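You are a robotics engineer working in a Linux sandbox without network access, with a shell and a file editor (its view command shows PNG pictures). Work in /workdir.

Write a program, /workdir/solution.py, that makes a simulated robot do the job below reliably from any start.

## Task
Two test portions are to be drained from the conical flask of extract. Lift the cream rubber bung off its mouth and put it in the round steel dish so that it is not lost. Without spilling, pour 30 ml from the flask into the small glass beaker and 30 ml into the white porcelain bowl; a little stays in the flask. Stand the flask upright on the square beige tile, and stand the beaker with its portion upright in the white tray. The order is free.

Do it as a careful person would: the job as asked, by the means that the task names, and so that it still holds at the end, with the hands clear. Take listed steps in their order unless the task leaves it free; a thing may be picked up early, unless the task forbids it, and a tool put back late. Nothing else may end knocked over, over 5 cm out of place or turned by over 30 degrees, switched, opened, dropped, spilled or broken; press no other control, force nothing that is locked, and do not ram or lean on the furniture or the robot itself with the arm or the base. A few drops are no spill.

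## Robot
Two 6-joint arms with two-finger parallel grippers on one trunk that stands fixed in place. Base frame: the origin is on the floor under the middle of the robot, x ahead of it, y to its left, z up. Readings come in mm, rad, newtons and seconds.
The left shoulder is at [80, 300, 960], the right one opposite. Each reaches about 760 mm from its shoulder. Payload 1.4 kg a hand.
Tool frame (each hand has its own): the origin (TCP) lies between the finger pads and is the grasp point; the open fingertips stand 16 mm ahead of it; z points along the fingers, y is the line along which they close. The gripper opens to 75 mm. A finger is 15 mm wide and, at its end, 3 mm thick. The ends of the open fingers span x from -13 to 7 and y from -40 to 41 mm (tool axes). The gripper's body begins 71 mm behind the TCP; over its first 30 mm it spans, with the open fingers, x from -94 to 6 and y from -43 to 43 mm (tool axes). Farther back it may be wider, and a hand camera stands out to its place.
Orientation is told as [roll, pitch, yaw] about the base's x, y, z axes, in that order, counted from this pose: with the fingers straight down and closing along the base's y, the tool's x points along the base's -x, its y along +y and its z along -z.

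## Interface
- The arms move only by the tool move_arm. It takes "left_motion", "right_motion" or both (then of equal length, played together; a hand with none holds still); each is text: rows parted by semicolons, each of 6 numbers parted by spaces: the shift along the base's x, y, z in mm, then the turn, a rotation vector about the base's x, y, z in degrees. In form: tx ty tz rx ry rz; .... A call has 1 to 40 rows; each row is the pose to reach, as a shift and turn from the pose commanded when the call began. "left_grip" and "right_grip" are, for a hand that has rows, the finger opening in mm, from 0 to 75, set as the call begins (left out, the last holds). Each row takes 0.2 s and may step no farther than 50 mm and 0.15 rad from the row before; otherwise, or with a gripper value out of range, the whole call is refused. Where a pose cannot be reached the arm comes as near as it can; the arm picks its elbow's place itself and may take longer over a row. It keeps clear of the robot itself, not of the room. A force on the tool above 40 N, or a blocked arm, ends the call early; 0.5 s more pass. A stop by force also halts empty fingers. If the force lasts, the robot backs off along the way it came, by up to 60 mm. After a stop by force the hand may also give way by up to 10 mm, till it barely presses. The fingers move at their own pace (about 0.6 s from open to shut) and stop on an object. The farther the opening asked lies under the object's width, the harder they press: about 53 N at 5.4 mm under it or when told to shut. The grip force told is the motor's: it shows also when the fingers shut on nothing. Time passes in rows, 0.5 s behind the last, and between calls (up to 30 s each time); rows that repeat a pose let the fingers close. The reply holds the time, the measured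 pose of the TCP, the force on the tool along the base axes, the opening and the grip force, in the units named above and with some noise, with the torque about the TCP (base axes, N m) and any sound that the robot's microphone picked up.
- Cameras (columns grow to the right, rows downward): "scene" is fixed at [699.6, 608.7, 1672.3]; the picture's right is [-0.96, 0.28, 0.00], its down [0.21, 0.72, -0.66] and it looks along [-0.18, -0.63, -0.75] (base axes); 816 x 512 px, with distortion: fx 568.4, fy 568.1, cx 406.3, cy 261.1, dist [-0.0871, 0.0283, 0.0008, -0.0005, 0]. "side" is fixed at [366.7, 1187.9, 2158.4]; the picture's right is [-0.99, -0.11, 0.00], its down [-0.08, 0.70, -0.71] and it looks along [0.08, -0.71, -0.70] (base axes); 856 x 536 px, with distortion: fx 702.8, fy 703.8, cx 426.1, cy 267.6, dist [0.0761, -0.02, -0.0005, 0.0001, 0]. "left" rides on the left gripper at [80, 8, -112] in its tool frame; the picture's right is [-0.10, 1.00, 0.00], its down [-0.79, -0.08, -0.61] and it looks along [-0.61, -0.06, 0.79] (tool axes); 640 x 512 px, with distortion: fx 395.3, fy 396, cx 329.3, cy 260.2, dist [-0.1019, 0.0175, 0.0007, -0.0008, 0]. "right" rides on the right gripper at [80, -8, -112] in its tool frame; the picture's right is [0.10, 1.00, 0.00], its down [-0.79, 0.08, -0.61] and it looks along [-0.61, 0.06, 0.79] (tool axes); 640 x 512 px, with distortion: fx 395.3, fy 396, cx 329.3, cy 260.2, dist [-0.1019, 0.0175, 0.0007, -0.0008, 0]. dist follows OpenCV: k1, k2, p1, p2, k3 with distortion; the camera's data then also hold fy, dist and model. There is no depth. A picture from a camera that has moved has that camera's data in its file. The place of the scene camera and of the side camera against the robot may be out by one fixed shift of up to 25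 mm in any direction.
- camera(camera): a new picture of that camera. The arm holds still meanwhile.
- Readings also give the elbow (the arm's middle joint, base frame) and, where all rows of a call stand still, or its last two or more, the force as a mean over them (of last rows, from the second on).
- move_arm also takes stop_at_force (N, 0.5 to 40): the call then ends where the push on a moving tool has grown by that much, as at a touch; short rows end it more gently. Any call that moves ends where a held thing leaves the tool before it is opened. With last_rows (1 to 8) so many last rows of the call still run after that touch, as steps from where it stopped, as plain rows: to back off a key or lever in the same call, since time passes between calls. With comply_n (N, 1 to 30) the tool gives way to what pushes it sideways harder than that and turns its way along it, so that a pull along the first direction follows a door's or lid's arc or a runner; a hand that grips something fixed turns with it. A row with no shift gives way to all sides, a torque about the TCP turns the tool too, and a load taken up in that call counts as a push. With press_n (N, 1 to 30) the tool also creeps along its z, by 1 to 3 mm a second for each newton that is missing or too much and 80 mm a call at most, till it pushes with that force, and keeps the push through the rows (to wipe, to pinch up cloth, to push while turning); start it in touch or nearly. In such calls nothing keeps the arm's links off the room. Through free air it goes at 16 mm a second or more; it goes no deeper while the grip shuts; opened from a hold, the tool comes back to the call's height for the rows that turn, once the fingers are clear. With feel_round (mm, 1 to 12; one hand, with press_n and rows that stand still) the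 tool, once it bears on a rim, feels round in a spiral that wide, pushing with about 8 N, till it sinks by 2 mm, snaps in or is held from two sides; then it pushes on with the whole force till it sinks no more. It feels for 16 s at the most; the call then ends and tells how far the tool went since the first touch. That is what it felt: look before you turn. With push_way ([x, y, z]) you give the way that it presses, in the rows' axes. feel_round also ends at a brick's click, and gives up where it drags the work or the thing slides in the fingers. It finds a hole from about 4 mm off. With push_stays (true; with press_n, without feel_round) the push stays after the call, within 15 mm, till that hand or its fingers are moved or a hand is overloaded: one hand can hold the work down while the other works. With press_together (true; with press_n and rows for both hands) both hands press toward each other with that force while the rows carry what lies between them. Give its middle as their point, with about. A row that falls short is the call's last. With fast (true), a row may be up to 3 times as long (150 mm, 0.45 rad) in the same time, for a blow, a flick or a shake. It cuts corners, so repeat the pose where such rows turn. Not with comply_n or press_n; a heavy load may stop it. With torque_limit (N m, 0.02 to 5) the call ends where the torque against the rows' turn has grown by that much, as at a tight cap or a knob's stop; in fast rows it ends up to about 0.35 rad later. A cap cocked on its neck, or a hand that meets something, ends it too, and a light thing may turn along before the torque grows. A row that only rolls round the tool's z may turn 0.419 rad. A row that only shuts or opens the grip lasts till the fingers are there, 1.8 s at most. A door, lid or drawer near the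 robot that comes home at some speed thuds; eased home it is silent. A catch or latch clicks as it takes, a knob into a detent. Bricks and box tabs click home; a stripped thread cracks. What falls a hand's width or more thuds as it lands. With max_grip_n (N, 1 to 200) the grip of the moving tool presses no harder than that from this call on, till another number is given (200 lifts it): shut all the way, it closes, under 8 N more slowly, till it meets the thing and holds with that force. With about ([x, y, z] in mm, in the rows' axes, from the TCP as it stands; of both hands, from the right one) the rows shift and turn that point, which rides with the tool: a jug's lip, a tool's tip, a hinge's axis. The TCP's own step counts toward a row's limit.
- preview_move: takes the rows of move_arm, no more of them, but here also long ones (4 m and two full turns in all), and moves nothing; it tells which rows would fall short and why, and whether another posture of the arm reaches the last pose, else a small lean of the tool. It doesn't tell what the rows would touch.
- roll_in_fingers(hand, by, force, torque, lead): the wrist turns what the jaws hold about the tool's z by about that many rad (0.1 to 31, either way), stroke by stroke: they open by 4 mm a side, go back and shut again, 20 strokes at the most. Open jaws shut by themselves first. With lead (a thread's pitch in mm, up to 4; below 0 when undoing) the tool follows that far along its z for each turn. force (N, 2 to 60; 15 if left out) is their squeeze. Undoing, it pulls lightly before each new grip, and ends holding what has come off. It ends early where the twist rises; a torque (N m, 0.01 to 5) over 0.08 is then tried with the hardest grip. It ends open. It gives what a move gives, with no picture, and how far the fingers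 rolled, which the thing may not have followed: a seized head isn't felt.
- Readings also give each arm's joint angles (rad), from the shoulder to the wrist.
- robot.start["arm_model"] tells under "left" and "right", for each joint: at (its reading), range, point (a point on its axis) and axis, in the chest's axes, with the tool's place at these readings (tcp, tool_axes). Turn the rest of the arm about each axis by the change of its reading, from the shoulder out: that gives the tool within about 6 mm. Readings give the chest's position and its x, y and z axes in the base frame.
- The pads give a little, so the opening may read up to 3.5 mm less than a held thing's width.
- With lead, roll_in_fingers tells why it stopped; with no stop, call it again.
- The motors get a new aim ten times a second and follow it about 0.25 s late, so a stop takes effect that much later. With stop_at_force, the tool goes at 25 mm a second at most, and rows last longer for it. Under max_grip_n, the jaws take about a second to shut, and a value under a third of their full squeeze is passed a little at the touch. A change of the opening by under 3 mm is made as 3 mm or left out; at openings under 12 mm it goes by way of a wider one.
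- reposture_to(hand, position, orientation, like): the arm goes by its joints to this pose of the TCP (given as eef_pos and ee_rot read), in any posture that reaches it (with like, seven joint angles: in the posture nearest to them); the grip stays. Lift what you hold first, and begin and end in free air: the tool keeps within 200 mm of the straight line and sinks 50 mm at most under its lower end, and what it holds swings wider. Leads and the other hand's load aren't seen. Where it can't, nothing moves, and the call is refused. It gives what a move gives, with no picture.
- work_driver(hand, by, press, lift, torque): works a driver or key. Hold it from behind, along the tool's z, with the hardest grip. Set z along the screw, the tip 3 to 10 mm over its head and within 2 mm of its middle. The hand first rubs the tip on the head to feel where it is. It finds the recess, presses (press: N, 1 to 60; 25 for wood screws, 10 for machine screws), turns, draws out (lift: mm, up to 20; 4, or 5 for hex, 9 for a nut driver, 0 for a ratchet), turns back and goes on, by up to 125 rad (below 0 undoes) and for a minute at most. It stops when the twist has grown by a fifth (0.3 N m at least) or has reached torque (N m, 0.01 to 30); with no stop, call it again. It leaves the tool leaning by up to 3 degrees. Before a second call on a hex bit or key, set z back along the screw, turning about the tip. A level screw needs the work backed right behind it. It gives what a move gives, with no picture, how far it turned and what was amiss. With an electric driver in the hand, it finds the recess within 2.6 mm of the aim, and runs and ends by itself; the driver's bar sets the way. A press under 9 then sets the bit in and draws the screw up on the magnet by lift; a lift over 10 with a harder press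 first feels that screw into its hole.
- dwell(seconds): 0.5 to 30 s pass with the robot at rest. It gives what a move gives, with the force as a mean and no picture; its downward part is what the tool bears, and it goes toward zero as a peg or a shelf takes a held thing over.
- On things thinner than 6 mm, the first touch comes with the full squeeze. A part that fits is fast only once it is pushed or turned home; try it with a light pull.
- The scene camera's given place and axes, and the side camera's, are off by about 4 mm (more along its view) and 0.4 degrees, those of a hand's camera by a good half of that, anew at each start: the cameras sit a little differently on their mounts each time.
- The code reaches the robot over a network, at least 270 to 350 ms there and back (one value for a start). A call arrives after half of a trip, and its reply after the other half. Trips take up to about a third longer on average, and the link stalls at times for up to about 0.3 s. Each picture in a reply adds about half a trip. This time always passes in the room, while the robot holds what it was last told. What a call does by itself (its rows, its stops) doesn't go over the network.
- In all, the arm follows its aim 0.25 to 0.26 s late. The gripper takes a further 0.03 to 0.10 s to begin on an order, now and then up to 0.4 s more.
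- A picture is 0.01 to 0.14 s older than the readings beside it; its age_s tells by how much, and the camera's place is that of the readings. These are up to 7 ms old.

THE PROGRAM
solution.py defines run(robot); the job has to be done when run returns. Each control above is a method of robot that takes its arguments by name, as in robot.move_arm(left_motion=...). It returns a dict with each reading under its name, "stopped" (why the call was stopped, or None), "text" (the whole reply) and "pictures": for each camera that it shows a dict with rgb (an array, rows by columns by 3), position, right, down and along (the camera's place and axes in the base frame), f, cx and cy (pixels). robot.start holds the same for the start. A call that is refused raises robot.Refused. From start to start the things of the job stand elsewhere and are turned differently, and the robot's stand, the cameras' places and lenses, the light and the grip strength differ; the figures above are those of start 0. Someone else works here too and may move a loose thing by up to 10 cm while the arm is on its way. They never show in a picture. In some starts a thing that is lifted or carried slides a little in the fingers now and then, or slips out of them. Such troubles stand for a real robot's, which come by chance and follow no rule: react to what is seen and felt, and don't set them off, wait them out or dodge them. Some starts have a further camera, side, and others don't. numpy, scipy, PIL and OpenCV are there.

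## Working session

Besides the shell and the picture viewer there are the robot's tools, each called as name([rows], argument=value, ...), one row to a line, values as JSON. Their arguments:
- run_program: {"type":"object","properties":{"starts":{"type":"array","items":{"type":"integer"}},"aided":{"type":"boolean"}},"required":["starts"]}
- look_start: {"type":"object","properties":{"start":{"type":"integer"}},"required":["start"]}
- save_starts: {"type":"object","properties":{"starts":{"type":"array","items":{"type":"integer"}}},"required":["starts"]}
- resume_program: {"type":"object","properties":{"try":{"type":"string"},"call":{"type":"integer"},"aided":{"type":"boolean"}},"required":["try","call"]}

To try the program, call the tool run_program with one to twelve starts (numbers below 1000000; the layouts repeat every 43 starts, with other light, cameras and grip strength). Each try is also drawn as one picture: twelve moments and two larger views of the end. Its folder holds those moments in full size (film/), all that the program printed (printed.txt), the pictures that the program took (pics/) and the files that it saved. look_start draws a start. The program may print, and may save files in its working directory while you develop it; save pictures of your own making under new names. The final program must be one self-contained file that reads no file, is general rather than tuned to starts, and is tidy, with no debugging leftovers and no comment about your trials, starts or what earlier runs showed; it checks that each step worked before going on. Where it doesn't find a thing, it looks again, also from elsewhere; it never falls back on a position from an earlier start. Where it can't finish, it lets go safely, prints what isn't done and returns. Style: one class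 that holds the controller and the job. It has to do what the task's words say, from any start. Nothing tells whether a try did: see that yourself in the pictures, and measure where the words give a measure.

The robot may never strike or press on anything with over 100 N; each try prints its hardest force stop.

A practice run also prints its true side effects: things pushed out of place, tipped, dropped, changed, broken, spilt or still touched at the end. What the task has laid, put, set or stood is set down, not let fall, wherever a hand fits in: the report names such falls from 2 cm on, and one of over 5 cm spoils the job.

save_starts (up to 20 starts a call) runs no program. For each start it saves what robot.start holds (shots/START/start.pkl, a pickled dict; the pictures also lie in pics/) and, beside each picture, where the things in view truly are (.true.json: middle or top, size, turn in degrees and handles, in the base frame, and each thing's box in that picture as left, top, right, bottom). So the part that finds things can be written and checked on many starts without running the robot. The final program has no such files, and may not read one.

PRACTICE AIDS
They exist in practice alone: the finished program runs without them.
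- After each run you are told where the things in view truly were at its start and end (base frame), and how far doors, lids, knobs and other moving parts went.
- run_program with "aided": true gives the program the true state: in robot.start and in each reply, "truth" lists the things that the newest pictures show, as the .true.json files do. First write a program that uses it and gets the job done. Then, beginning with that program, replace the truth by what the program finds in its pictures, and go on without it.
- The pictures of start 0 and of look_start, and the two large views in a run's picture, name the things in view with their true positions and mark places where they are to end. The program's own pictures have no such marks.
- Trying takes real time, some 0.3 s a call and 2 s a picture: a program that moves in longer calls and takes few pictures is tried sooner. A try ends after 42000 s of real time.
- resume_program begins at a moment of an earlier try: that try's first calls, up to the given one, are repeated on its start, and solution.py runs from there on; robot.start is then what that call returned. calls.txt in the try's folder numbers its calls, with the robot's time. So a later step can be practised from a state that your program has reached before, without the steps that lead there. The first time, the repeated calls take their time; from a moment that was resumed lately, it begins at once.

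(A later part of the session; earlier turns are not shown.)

```bash
cd /workdir; cat src/p1_head.py
```

```text
"""Drain two 30 ml portions from a conical flask with a two-armed robot.

Lengths are in mm and poses are 4 x 4 matrices in the base frame. One Kalman filter holds the
places of the things together with the errors of the cameras and of the arms' joint readings;
every picture refines it by fitting the things' contours.
"""
from types import SimpleNamespace

import cv2
import numpy as np
from scipy.spatial.distance import cdist

UP = np.array([0.0, 0.0, 1.0])
HANDS = ("left", "right")
JOINTS = [0, 1, 3, 4, 5, 6]
DEG = np.pi / 180

# The bench: height of its top, and the part of it where the job's things are looked for.
BENCH = 788.0
WORK_AREA = ((430, 880), (-440, 480))

# Each thing as a stack of (half width, height), the widest first; all but two are round.
BULK = {
    "tray": [(90, 22)],
    "tile": [(75, 12)],
    "bowl": [(43, 33)],
    "dish": [(43, 34)],
    "flask": [(41, 45), (33, 75), (26, 105), (20, 138)],
    "beaker": [(28, 72)],
    "bung": [(20, 26)],
}
STANDING = ("tray", "tile", "bowl", "dish", "flask", "beaker")
HALF_SIDES = {"tray": (129.8, 89.8), "tile": (74.8, 74.8)}
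FLASK_HEIGHT, BUNG_HEIGHT, LIP_RADIUS = 138.0, 26.0, 16.5
# How high over the bench a thing stands on each support.
FLOORS = {None: 0.0, "tile": 12.0, "tray": 3.0, "dish": 2.0, "flask": FLASK_HEIGHT}
GOALS = {"bung": "dish", "flask": "tile", "beaker": "tray"}

# How a thing is taken: the squeeze (N), its weight (N), and the holds, the best
# first: height of the tool's point, how far that stops short of the axis, dip of the fingers.
GRASPS = {
    "bung": SimpleNamespace(force=20, weight=0.3,
                            holds=((15, 2, 24), (15, 2, 34), (15, 3, 14), (14, 5, 5), (25, 0, 72), (25, 0, 55))),
    "flask": SimpleNamespace(force=200, weight=2.05,
                             holds=((108, 5, 18), (108, 5, 26), (108, 5, 34), (109, 6, 10), (116, 8, 3),
                                    (123, 8, 11), (123, 9, 0))),
    "beaker": SimpleNamespace(force=25, weight=0.5,
                              holds=((46, 0, 42), (46, 0, 52), (54, 0, 35), (46, 0, 62), (58, 3, 28))),
}

# The portion (ml), and the inside of the two vessels as (height, radius).
PORTION = 30.0
INSIDES = {
    "beaker": [(3, 24), (32, 24)],
    "bowl": [(3, 20.5), (5, 24.1), (9, 27.6), (13, 30.2), (18, 33), (25, 36.3), (32, 39.3)],
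}
# How steeply a camera looks down on a vessel to read its level, and how far the flask is tipped
# to the side of the fingers, the best first (degrees).
WATCH_ANGLES = {"beaker": (38, 34, 43, 30), "bowl": (48, 54, 42, 36, 30)}
POUR_SIDES = (60, 50, 70, -55, -68)
# How far before a vessel's middle the flask's lip is held, as the stream leaves it in an arc.
SETBACK = {"beaker": 11.0, "bowl": 17.0}
# The tilts of the flask before which nothing runs out and at which it is empty, and what runs out
# per radian in between (ml).
FIRST_TILT, LAST_TILT, YIELD = 89.5 * DEG, 106 * DEG, 5.0 / DEG
# How much lower the gauge reads (ml) while the extract is still astir.
ASTIR = {"beaker": 0.0, "bowl": 3.0}

# Kinds of contour: bright inside and dark outside, a thin bright line, an edge of either sense;
# then the tints that the inside and the surroundings of a thing may have.
STEP, LINE, EDGE, WHITE, BEIGE, AMBER, YELLOW, STEEL, DARK = range(9)

# The arm: stiffness (N mm / rad) and friction (as an angle of lag) of its joints.
STIFFNESS = np.array([80e3, 80e3, 80e3, 10e3, 10e3, 10e3])
FRICTION = np.array([0.18, 0.65, 0.5, 0.4, 0.32, 0.3]) * DEG
ARM_GAP = 35.0
# Corners of a finger (tool x, distance from its pad, tool z).
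FINGER = np.array([[4, 0, 17], [-7, 0, 16], [-7, 3, 16], [3, 8, -7], [-22, 0, 0], [-22, 6, 0],
                   [-36, 0, -19], [-36, 12, -19], [4, 16, -30], [-52, 0, -43], [-52, 20, -43],
                   [5, 25, -52], [4, 25, -65], [4, 0, -62], [-30, 25, -62], [-65, 25, -62],
                   [-65, 0, -62]], float)
# The outer and the inner edge of a finger as its camera sees them.
FINGER_EDGES = (np.array([[6.1, 21.1, -44.9], [5.9, 7.4, -11.4], [5.9, 2.9, 13.6]]),
                np.array([[-7.7, 0, 12.9], [-15.6, 0, 4.5], [-20.6, 0, -2.7], [-38.7, 0, -32.7]]))
# The rest of the hand, with its camera, as balls (tool x, y, z, radius).
HAND_BALLS = np.array([[x, y, -84, 15] for x in (-8, -44, -80) for y in (-36, 0, 36)]
                      + [[-43, 0, z, 34] for z in (-120, -150, -180)]
                      + [[80, 0, -116, 25], [50, 0, -125, 10], [20, 0, -135, 10]], float)


# ---------------------------------------------------------------- geometry

def rotation(vector):
    return cv2.Rodrigues(np.asarray(vector, float))[0]


def rotation_vector(matrix):
    return cv2.Rodrigues(np.ascontiguousarray(matrix[:3, :3]))[0].ravel()


def pose(position=(0, 0, 0), turn=(0, 0, 0)):
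    """A pose from a position and a rotation vector or matrix."""
    result = np.eye(4)
    result[:3, :3] = turn if np.ndim(turn) == 2 else rotation(turn)
    result[:3, 3] = position
    return result


def apply(frame, points):
    return points @ frame[:3, :3].T + frame[:3, 3]


def shifted(frame, shift):
    return pose(shift) @ frame


def backed(frame, distance):
    """A tool pose drawn back along its fingers."""
    return frame @ pose([0, 0, -distance])


def gap(goal, frame):
    """The shift and the rotation vector that take frame to goal."""
    return np.r_[goal[:3, 3] - frame[:3, 3], rotation_vector(goal[:3, :3] @ frame[:3, :3].T)]


def pointing(heading, dip):
    """Tool axes for fingers that point along a heading, dip below level, and close sideways."""
    return rotation(UP * heading) @ rotation([0, dip - np.pi / 2, 0]) @ np.diag([-1.0, 1.0, -1.0])


def read_pose(reply, hand):
    roll, pitch, yaw = reply[hand + "_ee_rot"]
    axes = rotation(UP * yaw) @ rotation([0, pitch, 0]) @ rotation([roll, 0, 0])
    return pose(reply[hand + "_eef_pos"], axes @ pointing(0, np.pi / 2))


def squared_up(axes):
    """The rotation nearest to three rounded axes."""
    left, _, right = np.linalg.svd(np.transpose(axes))
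    return left @ right


def camera_pose(picture):
    return pose(picture["position"], squared_up([picture[k] for k in ("right", "down", "along")]))


def make_arm(start, hand):
    """The chain of one arm in the base frame, with its camera's place on the tool."""
    model = start["arm_model"][hand]
    chest = pose(start["chest position"], squared_up(start["chest axes"]))
    axes = np.array(model["axis"], float)[JOINTS] @ chest[:3, :3].T
    limits = np.array(model["range"], float)[JOINTS] + [0.03, -0.03]
    limits[2, 0] = 0.45
    mount = np.linalg.inv(read_pose(start, hand)) @ camera_pose(start["pictures"][hand])
    return SimpleNamespace(
        zero=np.array(model["at"], float)[JOINTS], limits=limits,
        points=apply(chest, np.array(model["point"], float)[JOINTS]),
        axes=axes / np.linalg.norm(axes, axis=1)[:, None],
        home=chest @ pose(model["tcp"], squared_up(model["tool_axes"])),
        told_mount=mount, mount=mount, aim=np.array(model["at"], float)[JOINTS],
        held=None, grip=None, origin=None, weight=0.0)


def chain(arm, angles):
    """The tool's pose, and a point on each joint with its axis."""
    turn, shift = np.eye(3), np.zeros(3)
    points, axes = np.empty((6, 3)), np.empty((6, 3))
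    for i in range(6):
        points[i], axes[i] = turn @ arm.points[i] + shift, turn @ arm.axes[i]
        turn = turn @ rotation(arm.axes[i] * (angles[i] - arm.zero[i]))
        shift = points[i] - turn @ arm.points[i]
    return pose(shift, turn) @ arm.home, points, axes


def solve_arm(arm, goal, angles):
    """Joint angles that bring the tool nearest to goal, and whether they reach it."""
    scale = np.array([1, 1, 1, 200, 200, 200])
    for _ in range(30):
        tool, points, axes = chain(arm, angles)
        error = gap(goal, tool) * scale
        if np.linalg.norm(error) < 0.05:
            break
        slope = np.c_[np.cross(axes, tool[:3, 3] - points), axes].T * scale[:, None]
        step = np.linalg.solve(slope.T @ slope + 20 * np.eye(6), slope.T @ error)
        moved = np.clip(angles + step / max(1, np.abs(step).max() / 0.4), *arm.limits.T)
        if np.abs(moved - angles).max() < 2e-5:
            break
        angles = moved
    return angles, np.linalg.norm(error) < 0.5


def swing(base, start, goal):
    """Poses from start to goal on a way that swings round the upright axis through base."""
    ends = []
    for frame in (start, goal):
        heading = np.arctan2(*(frame[1::-1, 3] - base[1::-1]))
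        ends.append((heading, np.linalg.inv(pose(base, UP * heading)) @ frame))
    (first, near), (last, far) = ends
    change, direct = gap(far, near), gap(goal, start)
    count = int(max(np.linalg.norm(direct[:3]) / 15, np.linalg.norm(direct[3:]) / 0.08)) + 1
    return [pose(base, UP * (first + share * (last - first)))
            @ pose(near[:3, 3] + share * change[:3], rotation(share * change[3:]) @ near[:3, :3])
            for share in np.arange(1, count + 1) / count]


def paced(arm, path, speed):
    """A joint path resampled into rows that ease in and out; speed is in mm a row."""
    path = np.array(path)
    tools = [chain(arm, angles)[0] for angles in path]
    steps = [gap(after, before) for before, after in zip(tools, tools[1:])]
    lengths = [max(np.linalg.norm(step[:3]), 300 * np.linalg.norm(step[3:]), 1e-6) for step in steps]
    way = np.r_[0, np.cumsum(lengths)]
    count = max(int(way[-1] / speed) + 4, 4)
    pace = np.minimum(np.minimum(np.arange(count), np.arange(count)[::-1]) + 1, 4)
    marks = np.cumsum(pace) / pace.sum() * way[-1]
    return np.array([np.interp(marks, way, joint) for joint in path.T]).T


def held_width(name, grip):
    """The opening that the fingers have on a thing with this pose in the tool's frame."""
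    if name == "flask":
        return np.interp(np.linalg.inv(grip)[2, 3], [26, 102], [74, 37.5])
    return {"bung": 32.0, "beaker": 52.0}[name]


def slippage(before, after):
    """How far a thing has moved in the fingers between two grips; one is as far as it may."""
    change = gap(np.linalg.inv(after), np.linalg.inv(before))
    return max(np.linalg.norm(change[:3]) / 10, np.linalg.norm(change[3:]) / (11 * DEG))


def finger_points(opening, side):
    return (FINGER + [0, opening / 2, 0]) * [1, side, 1]


def hand_balls(opening):
    """Balls (x, y, z, radius) that cover the hand, in the tool's frame."""
    corners = np.vstack([finger_points(opening, side) for side in (1, -1)])
    return np.vstack([np.c_[corners, np.ones(len(corners))], HAND_BALLS])


def link_balls(points):
    """Balls that cover the links between the joints."""
    share = np.linspace(0, 1, 6)[:, None]
    centres = np.vstack([points[i] + share * (points[i + 1] - points[i]) for i in range(1, 5)])
    return np.c_[centres, np.full(len(centres), 42.0)]


def moved_balls(frame, balls):
    return np.c_[apply(frame, balls[:, :3]), balls[:, 3]]


def apart(balls, others):
    """The least distance between two sets of balls."""
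    return (cdist(balls[:, :3], others[:, :3]) - balls[:, 3:] - others[:, 3]).min()


def in_sight(eye, points, balls):
    """For each point, whether the way to it from the eye misses all the balls."""
    rays, centres = points - eye, balls[:, :3] - eye
    share = np.clip(rays @ centres.T / np.square(rays).sum(1)[:, None], 0, 1)
    return (np.linalg.norm(share[..., None] * rays[:, None] - centres, axis=2) > balls[:, 3]).all(1)


def thing_balls(name):
    """Balls that cover a carried thing, in its own frame."""
    levels = {"flask": [(33, 8, 8), (24, 35, 12), (14, 70, 14), (4, 100, 15), (14, 134, 5)],
              "beaker": [(19, 6, 6), (15, 35, 11), (22, 67, 6)], "bung": [(14, 5, 5), (11, 21, 5)]}[name]
    return np.vstack([np.c_[ring(radius, height, 0, 10)[:, :3], np.full(10, size)]
                      for radius, height, size in levels])


# ---------------------------------------------------------------- contours and pictures

def ring(radius, height, kind, count=40):
    """Rows of point, tangent and kind along a level circle."""
    angle = (np.arange(count) + 0.5) * 2 * np.pi / count
    cos, sin, one = np.cos(angle), np.sin(angle), np.ones(count)
    return np.c_[radius * cos, radius * sin, height * one, -sin, cos, 0 * one, kind * one]


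def flanks(low, high, eye, kind, count):
    """The two side outlines of a cone between two (radius, height) circles."""
    radius, height = np.linspace(low, high, count).T
    taper = (high[0] - low[0]) / (high[1] - low[1])
    spread = np.arccos(np.clip((low[0] - taper * (low[1] - eye[2])) / np.hypot(*eye[:2]), -1, 1))
    rows = []
    for side in (1, -1):
        angle = np.arctan2(eye[1], eye[0]) + side * spread
        out = np.array([np.cos(angle), np.sin(angle)])
        rows.append(np.c_[np.outer(radius, out), height,
                          np.tile([*(side * taper * out), side, kind], (count, 1))])
    return np.vstack(rows)


def rectangle(half_sides, height, corner, kind, count):
    """Rows along the sides of a level rectangle, short of its corners."""
    rows = []
    for k in range(4):
        out, along = rotation(UP * k * np.pi / 2).T[:2]
        reach = half_sides[1 - k % 2] - corner
        points = out * half_sides[k % 2] + np.outer(np.linspace(-reach, reach, count), along)
        rows.append(np.c_[points + UP * height, np.tile([*along, kind], (count, 1))])
    return np.vstack(rows)


def facing(rows, eye):
    """For each row of a level contour, the cosine between its outward side and the eye."""
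    towards = eye[:2] - rows[:, :2]
    return (rows[:, 4] * towards[:, 0] - rows[:, 3] * towards[:, 1]) / np.hypot(*towards.T)


def contour(name, eye, capped, filled):
    """The contours and tints that a thing shows to an eye, both in the thing's own frame."""
    if name == "tray":
        return np.vstack([rectangle(HALF_SIDES[name], 21, 22, STEP, 10), rectangle((108, 68), 12, 10, WHITE, 4),
                          rectangle((152, 112), 10, 30, DARK, 3)])
    if name == "tile":
        rows = rectangle(HALF_SIDES[name], 12, 6, STEP, 10)
        rows[facing(rows, eye) > 0, 2] = 0.8
        return np.vstack([rows, rectangle((60, 60), 12, 10, BEIGE, 5)])
    if name == "bowl":
        return np.vstack([ring(41.9, 32.5, STEP), ring(34, 32, WHITE, 20)])
    if name == "dish":
        return np.vstack([ring(42, 33.8, STEP), ring(39.5, 34, STEEL, 16), ring(22, 34, STEEL, 12),
                          ring(54, 22, DARK, 12)])
    if name == "bung":
        return np.vstack([ring(15.8, BUNG_HEIGHT, STEP, 24), ring(8, BUNG_HEIGHT, WHITE, 10)])
    if name == "beaker":
        rim, base, extract = ring(26.3, 70.9, LINE, 28), ring(22.5, 1.5, LINE, 32), ring(24, 8, YELLOW, 28)
        parts = [rim, base[facing(base, eye) > 0.3], extract[facing(extract, eye) > 0.6]] if filled else [rim, base]
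        if filled or np.hypot(*eye[:2]) < 170:
            parts.append(flanks((25.8, 10), (25.8, 62), eye, EDGE, 7))
        return np.vstack(parts)
    base, extract = ring(36.9, 1.8, LINE), ring(37, 8, AMBER, 36)
    parts = [base[facing(base, eye) > 0.3], flanks((37.5, 22), (21.5, 90), eye, EDGE, 5 if filled else 10)]
    if filled:
        parts.append(extract[facing(extract, eye) > -0.1])
    if not capped:
        return np.vstack(parts + [ring(18.3, 136.8, LINE, 24)])
    top = ring(15.8, 164, EDGE, 20)
    skyline = (facing(top, eye) < 0) == (eye[2] > 164)
    return np.vstack(parts + [top[skyline], flanks((18.6, 142), (16.3, 161), eye, EDGE, 5), ring(9, 154, WHITE, 10)])


def finger_contour(opening):
    """The edges of both dark fingers, in the tool's frame."""
    rows = []
    for side in (1, -1):
        for edge in FINGER_EDGES:
            corners = (edge + [0, opening / 2, 0]) * [1, side, 1]
            for start, end in zip(corners, corners[1:]):
                count = int(np.linalg.norm(end - start) / 4) + 1
                points = np.linspace(start, end, count + 2)[1:-1]
                rows.append(np.c_[points, np.tile([*(side * (start - end) / 30), STEP], (count, 1))])
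    return np.vstack(rows)


def tints(brightness, yellowness):
    """For each pixel, how well it has each tint, from the log of its share of white and its colour."""
    bright, yellow = (brightness + 0.75) / 0.25, (yellowness - 0.075) / 0.03
    maps = [np.minimum(bright, 1 - yellow), np.minimum(bright, yellow),
            np.minimum((-0.5 - brightness) / 0.25, (yellowness - 0.05) / 0.06), (yellowness - 0.03) / 0.05,
            np.minimum.reduce([(brightness + 1.4) / 0.25, (-0.2 - brightness) / 0.2, -yellow]),
            (-0.9 - brightness) / 0.3]
    return [np.clip(tint, -0.5, 1) for tint in maps]


def project(view, points):
    """Pixels of points that are given in the camera's frame."""
    depth = np.maximum(points[..., 2], 1e-3)
    x, y = np.clip(points[..., 0] / depth, -3, 3), np.clip(points[..., 1] / depth, -3, 3)
    k1, k2, p1, p2 = view.distortion[:4]
    square = np.minimum(x * x + y * y, 1.5)
    radial = 1 + square * (k1 + k2 * square)
    return np.stack([(x * radial + 2 * p1 * x * y + p2 * (square + 2 * x * x)) * view.focal[0] + view.centre[0],
                     (y * radial + 2 * p2 * x * y + p1 * (square + 2 * y * y)) * view.focal[1] + view.centre[1]], -1)


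def sample(image, pixels):
    """Values of an image at pixels; zero outside."""
    grid = pixels.astype(np.float32).reshape(-1, pixels.shape[-2], 2)
    values = cv2.remap(image, grid, None, cv2.INTER_LINEAR, borderMode=cv2.BORDER_CONSTANT)
    return values.reshape(pixels.shape[:-1] + image.shape[2:])


def trace(view, rows, frame):
    """Contour rows as a view has them: points in the camera's frame, outward normals and kinds."""
    points = apply(frame, rows[:, :3])
    tangent = project(view, points + 0.1 * rows[:, 3:6] @ frame[:3, :3].T) - project(view, points)
    tangent /= np.linalg.norm(tangent, axis=1)[:, None] + 1e-9
    return points, np.c_[-tangent[:, 1], tangent[:, 0]], rows[:, 6].astype(int)


def evidence(view, points, normals, kinds, slack):
    """How well a picture bears out each of many placings of a contour, allowing slack mm of error.

    Gives the supported share and the visible share of the contour. The support counts only as far
    as the edges and each of the tints agree.
    """
    scale = view.focal[0] / max(np.median(points[..., 2]), 60)
    shade = cv2.GaussianBlur(view.shade, (0, 0), np.clip(0.5 * slack * scale, 0.5, 5))
    pixels = project(view, points)
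    reach = normals * np.clip((slack + 1.5) * scale, 1.8, 30)
    inner, middle, outer = (sample(shade, pixels + k * reach) for k in (-1, 0, 1))
    step = (inner - outer) / 0.5
    line = (middle - np.maximum(inner, outer)) / 0.2
    response = np.where(kinds == STEP, step, np.where(kinds == LINE, line, np.maximum(np.abs(step), line)))
    response = np.clip(response, -0.2, 1)
    for kind in set(kinds[kinds >= WHITE]):
        response[:, kinds == kind] = sample(view.tints[kind - WHITE], pixels[:, kinds == kind])
    visible = sample(view.clear, pixels) * (points[..., 2] > 40)
    groups = np.array([np.maximum(kinds, EDGE) == kind for kind in set(np.maximum(kinds, EDGE))], float).T
    whole = (response * visible).sum(-1) / (visible.sum(-1) + 1e-6)
    weakest = (((response * visible) @ groups + whole[:, None]) / (visible @ groups + 1)).min(-1)
    return (whole + weakest) / 2 * visible.mean(-1), visible.mean(-1)


def edge_offsets(view, points, normals, kinds, reach):
    """For each contour point, how far along its normal the picture has the contour; nan for none."""
    pixels = project(view, points)
    steps = np.arange(-reach, reach + 0.01, 0.5)
    tangents = np.c_[normals[:, 1], -normals[:, 0]]

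    def profile(extra):
        spots = pixels[:, None] + normals[:, None] * (steps + np.reshape(extra, (-1, 1)))[..., None]
        return sum(sample(view.grey, spots + k * tangents[:, None]) for k in (-1.2, 0, 1.2)) / 3

    width = np.clip(1.8 * view.focal[0] / np.maximum(points[:, 2], 40), 1.5, 6)
    inner, outer = profile(-width), profile(width)
    line = profile(0) - (inner + outer) / 2 - np.abs(inner - outer) / 4
    step = profile(-0.8) - profile(0.8)
    response = np.where(kinds[:, None] == LINE, line, np.where(kinds[:, None] == STEP, step, np.abs(step)))
    before, peak, after = response[:, :-2], response[:, 1:-1], response[:, 2:]
    merit = ((peak >= before) & (peak > after) & (peak > 4)) * np.sqrt(np.abs(peak))
    merit *= np.exp(-(steps[1:-1] / reach) ** 2)
    best = np.arange(len(points)), merit.argmax(1)
    bend = np.minimum(before[best] - 2 * peak[best] + after[best], -1e-6)
    offsets = steps[1:-1][best[1]] + 0.25 * np.clip((before[best] - after[best]) / bend, -1, 1)
    usable = (merit[best] > 0) & (sample(view.clear, pixels) > 0.9) & (points[:, 2] > 40) & (kinds < WHITE)
    return np.where(usable, offsets, np.nan)


def contour_pull(view, points, normals, kinds, reach, pivot):
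    """Normal equations for the shift, and the turn about pivot, that lay a contour on a picture."""
    offsets = edge_offsets(view, points, normals, kinds, reach)
    good = np.isfinite(offsets)
    points, normals, offsets = points[good], normals[good], offsets[good]
    moves = project(view, points + np.eye(3)[:, None] * 0.1) - project(view, points)
    across = (moves * normals).sum(-1).T / 0.1
    rows = np.c_[across, np.cross(points - pivot, across)]
    trust = 1.2 / (1 + (3 * offsets / reach) ** 2)
    return rows.T @ (rows * trust[:, None]), rows.T @ (trust * offsets)


def fitted(view, rows, frame):
    """The pose near frame, in the camera's frame, in which contour rows lie best on a picture."""
    prior = np.diag(np.array([4, 4, 4, 0.01, 0.01, 0.01]) ** -2.0)
    error, moved = np.zeros(6), frame
    for reach in (7, 5, 4, 3, 2.5, 2.5):
        weight, pull = contour_pull(view, *trace(view, rows, moved), reach, moved[:3, 3])
        error += np.linalg.solve(weight + prior, pull - prior @ error)
        moved = pose(frame[:3, 3] + error[:3], rotation(error[3:]) @ frame[:3, :3])
    return moved


def liquid_level(view, vessel, frame):
    """The height at which the extract ends on a vessel's wall; zero where none shows.

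    The beaker's near wall is amber up to there. The bowl's far wall lacks blue up to there, and a
    plane through that edge evens out the waves.
    """
    eye = np.linalg.inv(frame)[:3, 3]
    turns = np.linspace(-40, 40, 21) * DEG if vessel == "beaker" else np.linspace(75, 285, 43) * DEG
    bearings, heights = np.arctan2(eye[1], eye[0]) + turns, np.arange(2, 31, 0.25)
    radii = np.interp(heights, *np.transpose(INSIDES[vessel]))[:, None]
    wall = np.stack(np.broadcast_arrays(radii * np.cos(bearings), radii * np.sin(bearings), heights[:, None]), -1)
    pixels = project(view, apply(frame, wall))
    yellow = sample(view.yellowness, pixels)
    blue = sample(view.brightness, pixels) - yellow
    cue = -yellow if vessel == "beaker" else np.clip(blue - np.median(blue[-32:], 0), -0.5, 0)
    cue = cv2.GaussianBlur(cue, (0, 0), 0.8, sigmaY=4, borderType=cv2.BORDER_REPLICATE)
    amber = np.cumsum(yellow - np.median(yellow[-16:]), 0) / np.arange(1, len(heights) + 1)[:, None]
    steps = np.gradient(cue, heights, axis=0) * np.clip(amber / 0.08 - 0.5, 0, 1)
    levels, strength = heights[steps.argmax(0)], steps.max(0)
    good = strength > 0.02
    if good.mean() < 0.4:
        return 0.0
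    levels, terms = levels[good], np.c_[np.ones(len(turns)), np.cos(turns), np.sin(turns)][good]
    plane = np.array([np.median(levels), 0, 0])
    for _ in range(5):
        weighted = terms.T / (1 + ((levels - terms @ plane) / 1.5) ** 2) ** 2
        plane = np.linalg.solve(weighted @ terms + np.diag([1e-6, 4, 1]), weighted @ levels)
    return plane[0]


def volume(vessel, level):
    """What a vessel holds (ml) up to a level."""
    heights, radii = np.transpose(INSIDES[vessel])
    depth = max(level - heights[0], 0)
    return np.pi * depth * np.mean(np.interp(heights[0] + np.linspace(0, depth, 50), heights, radii) ** 2) / 1000


def drift(points, twists):
    """Points after small motions (shift, rotation vector) of their frame; one set per motion."""
    return points + twists[:, None, :3] + np.cross(twists[:, None, 3:], points)


def footprint_distance(name, frame, spots):
    """Level distance from spots to the footprint of a thing; negative inside."""
    local = (spots[..., :2] - frame[:2, 3]) @ frame[:2, :2]
    if name in HALF_SIDES:
        return (np.abs(local) - HALF_SIDES[name]).max(-1)
    return np.linalg.norm(local, axis=-1) - BULK[name][0][0]


def ball_distance(name, frame, balls, extra_height=0.0):
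    """The least distance from balls to a standing thing."""
    aside = footprint_distance(name, frame, balls) + BULK[name][0][0]
    radii, heights = np.array(BULK[name], float).T
    heights[-1] += extra_height
    out, over = aside[:, None] - radii, balls[:, 2:3] - frame[2, 3] - heights
    distance = np.where((out > 0) & (over > 0), np.hypot(out, over), np.maximum(out, over))
    return (distance - balls[:, 3:]).min()
```

```bash
cd /workdir; cat src/p2_see.py
```

```text
class Job:
    """The controller and the job."""

    def __init__(self, robot):
        self.robot = robot
        self.reply = robot.start
        self.arms = {hand: make_arm(robot.start, hand) for hand in HANDS}
        self.fixed = [camera for camera in robot.start["pictures"] if camera not in HANDS]
        self.random = np.random.default_rng(0)
        self.capped = True
        self.cast = {}
        self.anchor = {}
        self.support = dict.fromkeys(BULK)
        self.unsure = set(STANDING)
        self.portions = dict.fromkeys(("bowl", "beaker"), 0.0)
        self.due = list(self.portions)
        self.brink = FIRST_TILT

        spreads = {"bench": [3], "stand": [12] * 3}
        spreads.update({camera: [3, 3, 6] + [0.006] * 3 for camera in self.fixed})
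        for hand in HANDS:
            spreads[hand + " joints"] = np.array([1.2, 2, 2, 2.5, 2.5, 3]) * DEG
            spreads[hand] = [3] * 3 + [0.004] * 3
        spreads.update({name: [1] * 6 for name in BULK})
        ends = np.cumsum([len(spread) for spread in spreads.values()])
        self.slot = {key: np.arange(end - len(spreads[key]), end) for key, end in zip(spreads, ends)}
        self.state = np.zeros(ends[-1])
        self.covariance = np.diag(np.concatenate(list(spreads.values())) ** 2.0)
        for hand in HANDS:
            tool, points, axes = chain(self.arms[hand], self.readings(hand))
            slope = np.zeros((3, len(self.state)))
            slope[:, self.slot[hand + " joints"]] = np.cross(axes, tool[:3, 3] - points).T
            self.pin(slope, 3.5)

    # ------------------------------------------------------------ the estimate

    def readings(self, hand):
        return np.array(self.reply[hand + "_joint angles"], float)[JOINTS]

    def opening(self, hand):
        return self.reply[hand + "_grip_width"]

    def angles(self, hand, state=None):
        """The arm's joint angles, corrected for the errors of their readings."""
        return self.readings(hand) + (self.state if state is None else state)[self.slot[hand + " joints"]]

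    def offset(self, key, state=None):
        """The estimated error of a camera, a hand or a thing, as a small pose."""
        error = (self.state if state is None else state)[self.slot[key]]
        return pose(error[:3], error[3:])

    def tool(self, hand, state=None):
        """The pose that the tool truly has."""
        return chain(self.arms[hand], self.angles(hand, state))[0] @ self.offset(hand, state)

    def holder(self, name):
        return next((hand for hand in HANDS if self.arms[hand].held == name), None)

    def in_hand(self, name, state=None):
        """The pose of a held thing in the tool's frame."""
        return self.offset(name, state) @ self.anchor[name]

    def bench(self, state=None):
        return BENCH + (self.state if state is None else state)[self.slot["bench"][0]]

    def where(self, name, state=None):
        """The pose of a thing, whose origin is the middle of its foot."""
        state = self.state if state is None else state
        if self.holder(name):
            return self.tool(self.holder(name), state) @ self.in_hand(name, state)
        height = self.bench(state) + FLOORS[self.support[name]]
        return pose(UP * height) @ self.anchor[name] @ self.offset(name, state)

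    def eye(self, view, state=None):
        state = self.state if state is None else state
        if view.camera in HANDS:
            return self.tool(view.camera, state) @ view.nudge @ self.arms[view.camera].mount
        return shifted(view.frame, state[self.slot["stand"]]) @ self.offset(view.camera, state)

    def relative(self, view, name, state=None):
        """The pose of a thing in a camera's frame."""
        return np.linalg.inv(self.eye(view, state)) @ self.where(name, state)

    def sensitivity(self, view, name):
        """How a thing's pose in a camera's frame moves with the state (a 6 x n matrix)."""
        holder = self.holder(name)
        keys = {name, view.camera, view.camera + " joints" if view.camera in HANDS else "stand"}
        keys |= {holder, holder + " joints"} if holder else {"bench"}
        undo = np.linalg.inv(self.relative(view, name))
        slope = np.zeros((6, len(self.state)))
        for index in np.concatenate([self.slot[key] for key in keys]):
            state = self.state.copy()
            state[index] += 1e-3
            slope[:, index] = gap(self.relative(view, name, state) @ undo, np.eye(4)) / 1e-3
        return slope

    def loosen(self, key, spread):
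        self.covariance[self.slot[key], self.slot[key]] += np.square(spread)

    def pin(self, slope, spread):
        """Take in that some combinations of the state are right to within spread."""
        shared = slope @ self.covariance
        self.covariance -= shared.T @ np.linalg.solve(shared @ slope.T + spread ** 2 * np.eye(len(slope)), shared)

    def restart(self, name, anchor, spread):
        """Begin a thing's estimate anew."""
        slot = self.slot[name]
        self.anchor[name] = anchor
        self.state[slot] = self.covariance[slot] = self.covariance[:, slot] = 0
        self.loosen(name, spread)

    def put(self, name, spot, yaw, spread):
        """Begin the estimate of a thing that stands upright at spot."""
        turn = 0.05 if name in HALF_SIDES else 1e-3
        self.restart(name, pose([*spot[:2], 0], UP * yaw), [spread, spread, 0.3, 1e-3, 1e-3, turn])

    # ------------------------------------------------------------ seeing

    def arm_balls(self, hand, angles=None):
        tool, points, _ = chain(self.arms[hand], self.angles(hand) if angles is None else angles)
        return np.vstack([moved_balls(tool @ self.offset(hand), hand_balls(self.opening(hand))), link_balls(points)])

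    def take_view(self, camera):
        """A new picture, with a mask of what the robot does not hide."""
        picture = self.robot.camera(camera=camera)["pictures"][camera]
        rgb = np.ascontiguousarray(picture["rgb"][..., :3])
        grey = cv2.cvtColor(rgb, cv2.COLOR_RGB2GRAY).astype(np.float32)
        view = SimpleNamespace(
            camera=camera, rgb=rgb, grey=cv2.GaussianBlur(grey, (0, 0), 0.7), shade=np.log(grey + 15),
            frame=camera_pose(picture), focal=(picture["f"], picture.get("fy", picture["f"])),
            centre=(picture["cx"], picture["cy"]), distortion=picture.get("dist", [0] * 4))
        if camera in HANDS:
            arm = self.arms[camera]
            view.nudge = np.linalg.inv(chain(arm, self.readings(camera))[0]) @ view.frame @ np.linalg.inv(arm.told_mount)

        red, green, blue = cv2.split(np.log(cv2.GaussianBlur(rgb.astype(np.float32), (0, 0), 1) + 15))
        yellowness = (red + green) / 2 - blue
        lit = (grey >= np.percentile(grey, 70)) & (rgb.max(2) < 250)
        self.cast.setdefault(camera, np.median(yellowness[lit]) if lit.any() else 0.0)
        view.yellowness = yellowness - self.cast[camera]
        view.brightness = green - np.percentile(green, 97)
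        view.tints = tints(view.brightness, view.yellowness)

        hidden = np.zeros(grey.shape, np.uint8)
        undo = np.linalg.inv(self.eye(view))
        for hand in HANDS:
            if hand == camera:
                to_camera = np.linalg.inv(self.arms[hand].mount)
                shapes = [finger_points(self.opening(hand), side) for side in (1, -1)]
                shapes.append(np.array([[x, y, z] for x, z in ((4, -61), (0, -100)) for y in (-55, 55)]))
                for shape in shapes:
                    hull = cv2.convexHull(project(view, apply(to_camera, shape)).astype(np.int32))
                    cv2.fillConvexPoly(hidden, hull, 1)
                    cv2.polylines(hidden, [hull], True, 1, 16)
                continue
            for *centre, radius in moved_balls(undo, self.arm_balls(hand)):
                if centre[2] > 60:
                    pixel = project(view, np.array(centre))
                    size = (radius + 15) * view.focal[0] / centre[2]
                    cv2.circle(hidden, (int(pixel[0]), int(pixel[1])), int(size), 1, -1)
        view.clear = np.pad(1 - hidden[4:-4, 4:-4], 4).astype(np.float32)
        return view

    def looks(self, name, frame):
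        """The contour that a thing now has, for a pose in a camera's frame."""
        if name == "flask":
            filled = not (self.holder(name) or self.support[name] or any(self.portions.values()))
        else:
            filled = self.portions.get(name, 0) > 8
        return contour(name, np.linalg.inv(frame)[:3, 3], self.capped, filled)

    def outline(self, view, name, frame):
        return trace(view, self.looks(name, frame), frame)

    def check_mount(self, view):
        """Correct a hand camera's place on its tool by the fingers that it sees."""
        arm, rows = self.arms[view.camera], finger_contour(self.opening(view.camera))
        whole = SimpleNamespace(**{**vars(view), "clear": np.ones_like(view.clear)})
        prior = np.diag(np.array([1.3, 1.3, 2.7, 0.003, 0.003, 0.003]) ** -2.0)
        error = np.zeros(6)
        for reach in (16, 12, 9, 7, 5, 4, 3, 3):
            frame = pose(error[:3], error[3:]) @ np.linalg.inv(arm.mount)
            weight, pull = contour_pull(whole, *trace(view, rows, frame), reach, 0)
            error += np.linalg.solve(weight + prior, pull - prior @ error)
        if error @ prior @ error < 30:
            arm.mount = arm.mount @ np.linalg.inv(pose(error[:3], error[3:]))

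    def backing(self, view, name, state=None):
        """The supported and the visible share of a thing's contour at its estimated place."""
        points, normals, kinds = self.outline(view, name, self.relative(view, name, state))
        return np.ravel(evidence(view, points[None], normals, kinds, 1.5))

    def align(self, view, slopes):
        """The likely change of state that lays the contours best over a picture, by random search."""
        values, vectors = np.linalg.eigh(self.covariance)
        root = vectors * np.sqrt(np.maximum(values, 0))
        best, width = np.zeros(len(self.state)), 1.0
        for _ in range(6):
            draws = self.random.normal(size=(700, len(best))) * np.linspace(0, 1.4, 700)[:, None] ** 0.3
            changes = width * draws @ root.T
            score, blur = 0, 0
            for name, slope in slopes.items():
                points, normals, kinds = self.outline(view, name, self.relative(view, name, self.state + best))
                placings = drift(points, changes @ slope.T)
                scatter = np.linalg.norm(placings[:, 0, :2].std(0))
                score = score + evidence(view, placings, normals, kinds, max(1.5, 0.35 * scatter))[0]
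                blur = max(blur, scatter)
            best = best + changes[np.argmax(score)]
            if blur < 2.5:
                break
            width *= 0.45
        return best

    def fuse(self, view, names):
        """Refine the estimate by the contours of the named things in one picture."""
        slopes = {name: self.sensitivity(view, name) for name in sorted(names) if self.backing(view, name)[1] > 0.1}
        if not slopes:
            return set()
        change = self.align(view, slopes)
        for name in list(slopes):
            supported, visible = self.backing(view, name, self.state + change)
            if visible < 0.2 or supported < 0.3 * visible:
                del slopes[name]
        prior = np.linalg.inv(self.covariance)
        fault = np.diag([0.4 ** 2] * 3 + [0.003 ** 2] * 3)
        for reach in (5, 4, 3, 2.5, 2.5):
            weight, pull = prior.copy(), np.zeros(len(change))
            for name, slope in slopes.items():
                frame = self.relative(view, name, self.state + change)
                local, tug = contour_pull(view, *self.outline(view, name, frame), reach, frame[:3, 3])
                temper = np.linalg.inv(np.eye(6) + local @ fault)
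                centred = np.vstack([slope[:3] + np.cross(slope[3:].T, frame[:3, 3]).T, slope[3:]])
                weight += centred.T @ temper @ local @ centred
                pull += centred.T @ temper @ (tug + local @ centred @ change)
            change = np.linalg.solve(weight, pull)
        if slopes:
            self.state = self.state + change
            covariance = np.linalg.inv(weight)
            self.covariance = (covariance + covariance.T) / 2
        return set(slopes)

    def scan(self, views, name, spots, yaw, slack):
        """Score each of many spots as the place of a standing thing, over several pictures."""
        height = self.bench() + FLOORS[self.support[name]]
        middle = spots.mean(0)
        supported, visible = np.zeros((2, len(spots)))
        for view in views:
            undo = np.linalg.inv(self.eye(view))
            points, normals, kinds = self.outline(view, name, undo @ pose([*middle, height], UP * yaw))
            for first in range(0, len(spots), 8000):
                part = slice(first, first + 8000)
                placings = (points + ((spots[part] - middle) @ undo[:3, :2].T)[:, None]).astype(np.float32)
                shares = evidence(view, placings, normals, kinds, slack)
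                supported[part] += shares[0]
                visible[part] += shares[1]
        return supported / (visible + 0.15)

    def search(self, views, name, area):
        """The best place for a thing within an area: (score, spot, yaw)."""
        boxy = name in HALF_SIDES
        step = 8.0 if boxy else 3.0
        yaws = np.arange(0, 180 if name == "tray" else 90, 6) * DEG if boxy else [0.0]
        spots = np.stack(np.meshgrid(*(np.arange(*span, step) for span in area)), -1).reshape(-1, 2)
        for other in set(self.anchor) - self.unsure - {name}:
            distances = footprint_distance(other, self.where(other), spots)
            if other == self.support[name]:
                spots = spots[distances < -12]
            elif not self.holder(other) and self.support[other] != name and not self.support[name]:
                spots = spots[distances > BULK[name][0][0] - 12]
        if not len(spots):
            return 0.0, None, None
        scores = np.array([self.scan(views, name, spots, yaw, step * 0.8) for yaw in yaws])
        nearby = np.stack(np.meshgrid(*[np.linspace(-step, step, 9)] * 2), -1).reshape(-1, 2)
        found = []
        for _ in range(4):
            turn, index = np.unravel_index(scores.argmax(), scores.shape)
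            for yaw in yaws[turn] + np.arange(-4.5, 5, 1.5) * DEG if boxy else yaws:
                fine = self.scan(views, name, spots[index] + nearby, yaw, 2.0 if boxy else 1.5)
                found.append((fine.max(), spots[index] + nearby[fine.argmax()], yaw))
            scores[:, np.linalg.norm(spots - spots[index], axis=1) < 25] = -1
        return max(found, key=lambda entry: entry[0])

    def find(self, views, name, area, least):
        """Take the best place in an area for a thing, if its score is above least."""
        score, spot, yaw = self.search(views, name, area)
        if score > least:
            self.put(name, spot, yaw, 50)
            self.unsure.discard(name)
            for view in sorted(views, key=lambda view: -self.backing(view, name)[0])[:1]:
                middle, slope = self.relative(view, name)[:3, 3], self.sensitivity(view, name)
                ray = middle / np.linalg.norm(middle)
                self.pin(np.cross(ray, slope[:3].T + np.cross(slope[3:].T, middle)).T, 2.5)
        return score > least

    def discover(self, views):
        """Find the things that are still missing, laying each picture on those that are known."""
        aligned = []
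        for view in views:
            if self.fuse(view, set(STANDING) - self.unsure) or view.camera in self.fixed:
                aligned.append(view)
            least = 0.68 if len(aligned) < 2 else 0.45 if view is views[-1] else 0.62
            found = [name for name in STANDING
                     if name in self.unsure and aligned and self.find(aligned, name, WORK_AREA, least)]
            for earlier in aligned:
                self.fuse(earlier, found)

    def presence(self, views, name):
        """How far the pictures bear out a thing's estimated place, and how much of it they show."""
        supported, visible = sum(self.backing(view, name) for view in views)
        return supported / (visible + 0.15), visible

    def slides(self, view, name):
        """Poses that a held thing may have slid or turned to in the fingers, by its hand's picture."""
        to_camera = np.linalg.inv(view.nudge @ self.arms[view.camera].mount)
        moves = np.array([[ahead, 0, -down] for ahead in np.arange(-10, 11, 2.5) for down in np.arange(-6, 38, 1.5)])
        least, found = max(self.presence([view], name)[0] + 0.1, 0.3), []
        for turns in np.split(np.arange(-45, 46, 3), [5, 12, 19, 26]):
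            options = []
            for turn in turns * DEG:
                grip = pose(turn=[0, turn, 0]) @ self.in_hand(name)
                frame = to_camera @ grip
                points, normals, kinds = self.outline(view, name, frame)
                supported, visible = evidence(view, points + (moves @ frame[:3, :3].T)[:, None], normals, kinds, 1.5)
                scores = supported / (visible + 0.15) - 0.2 * abs(turn) - 0.005 * np.abs(moves[:, 0])
                options.append((scores.max(), grip @ pose(moves[scores.argmax()])))
            score, grip = max(options, key=lambda option: option[0])
            if score > least:
                found.append(grip)
        return found

    def follow_held(self, views, name):
        """Fit a held thing to the pictures, where it was or where it may have slid to, whichever they bear out best."""
        self.loosen(name, [1, 0.1, 1, 0, 0.015, 0.004])
        views = sorted(views, key=lambda view: view.camera != self.holder(name))
        grips = self.slides(views[0], name) if views[0].camera == self.holder(name) else []
        before, start, outcomes = self.in_hand(name), (self.state, self.covariance, self.anchor[name]), []
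        for grip in [None] + grips:
            self.state, self.covariance, self.anchor[name] = (part.copy() for part in start)
            if grip is not None:
                self.restart(name, grip, [3, 0.5, 2, 0.01, 0.05, 0.015])
            for view in views:
                self.fuse(view, [name])
            doubt = min(slippage(before, self.in_hand(name)) * 0.06, 0.08)
            outcomes.append((self.presence(views, name)[0] - doubt, self.state, self.covariance, self.anchor[name]))
        _, self.state, self.covariance, self.anchor[name] = max(outcomes, key=lambda outcome: outcome[0])

    def look(self, *hands):
        """Look with the fixed cameras and the given hands, and follow whatever has moved; gives the views."""
        views = [self.take_view(camera) for camera in self.fixed + list(hands)]
        known = [name for name in self.anchor if name not in self.unsure]
        standing = [name for name in known if not self.holder(name)]
        for name in standing:
            self.loosen(name, [0.5, 0.5, 0, 0, 0, 0.002 * (name in HALF_SIDES)])
        for camera in self.fixed:
            self.loosen(camera, [0.3] * 3 + [3e-4] * 3)
        for view in views:
            self.fuse(view, standing)
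        for name in set(known) - set(standing) - {"bung"}:
            self.follow_held(views, name)
        for name in standing:
            present, visible = self.presence(views, name)
            if visible > 0.4 and present < 0.55:
                area = [(centre - 125, centre + 125) for centre in self.where(name)[:2, 3]]
                if self.find(views, name, area, max(present + 0.15, 0.45)):
                    for view in views:
                        self.fuse(view, [name])
        return views
```

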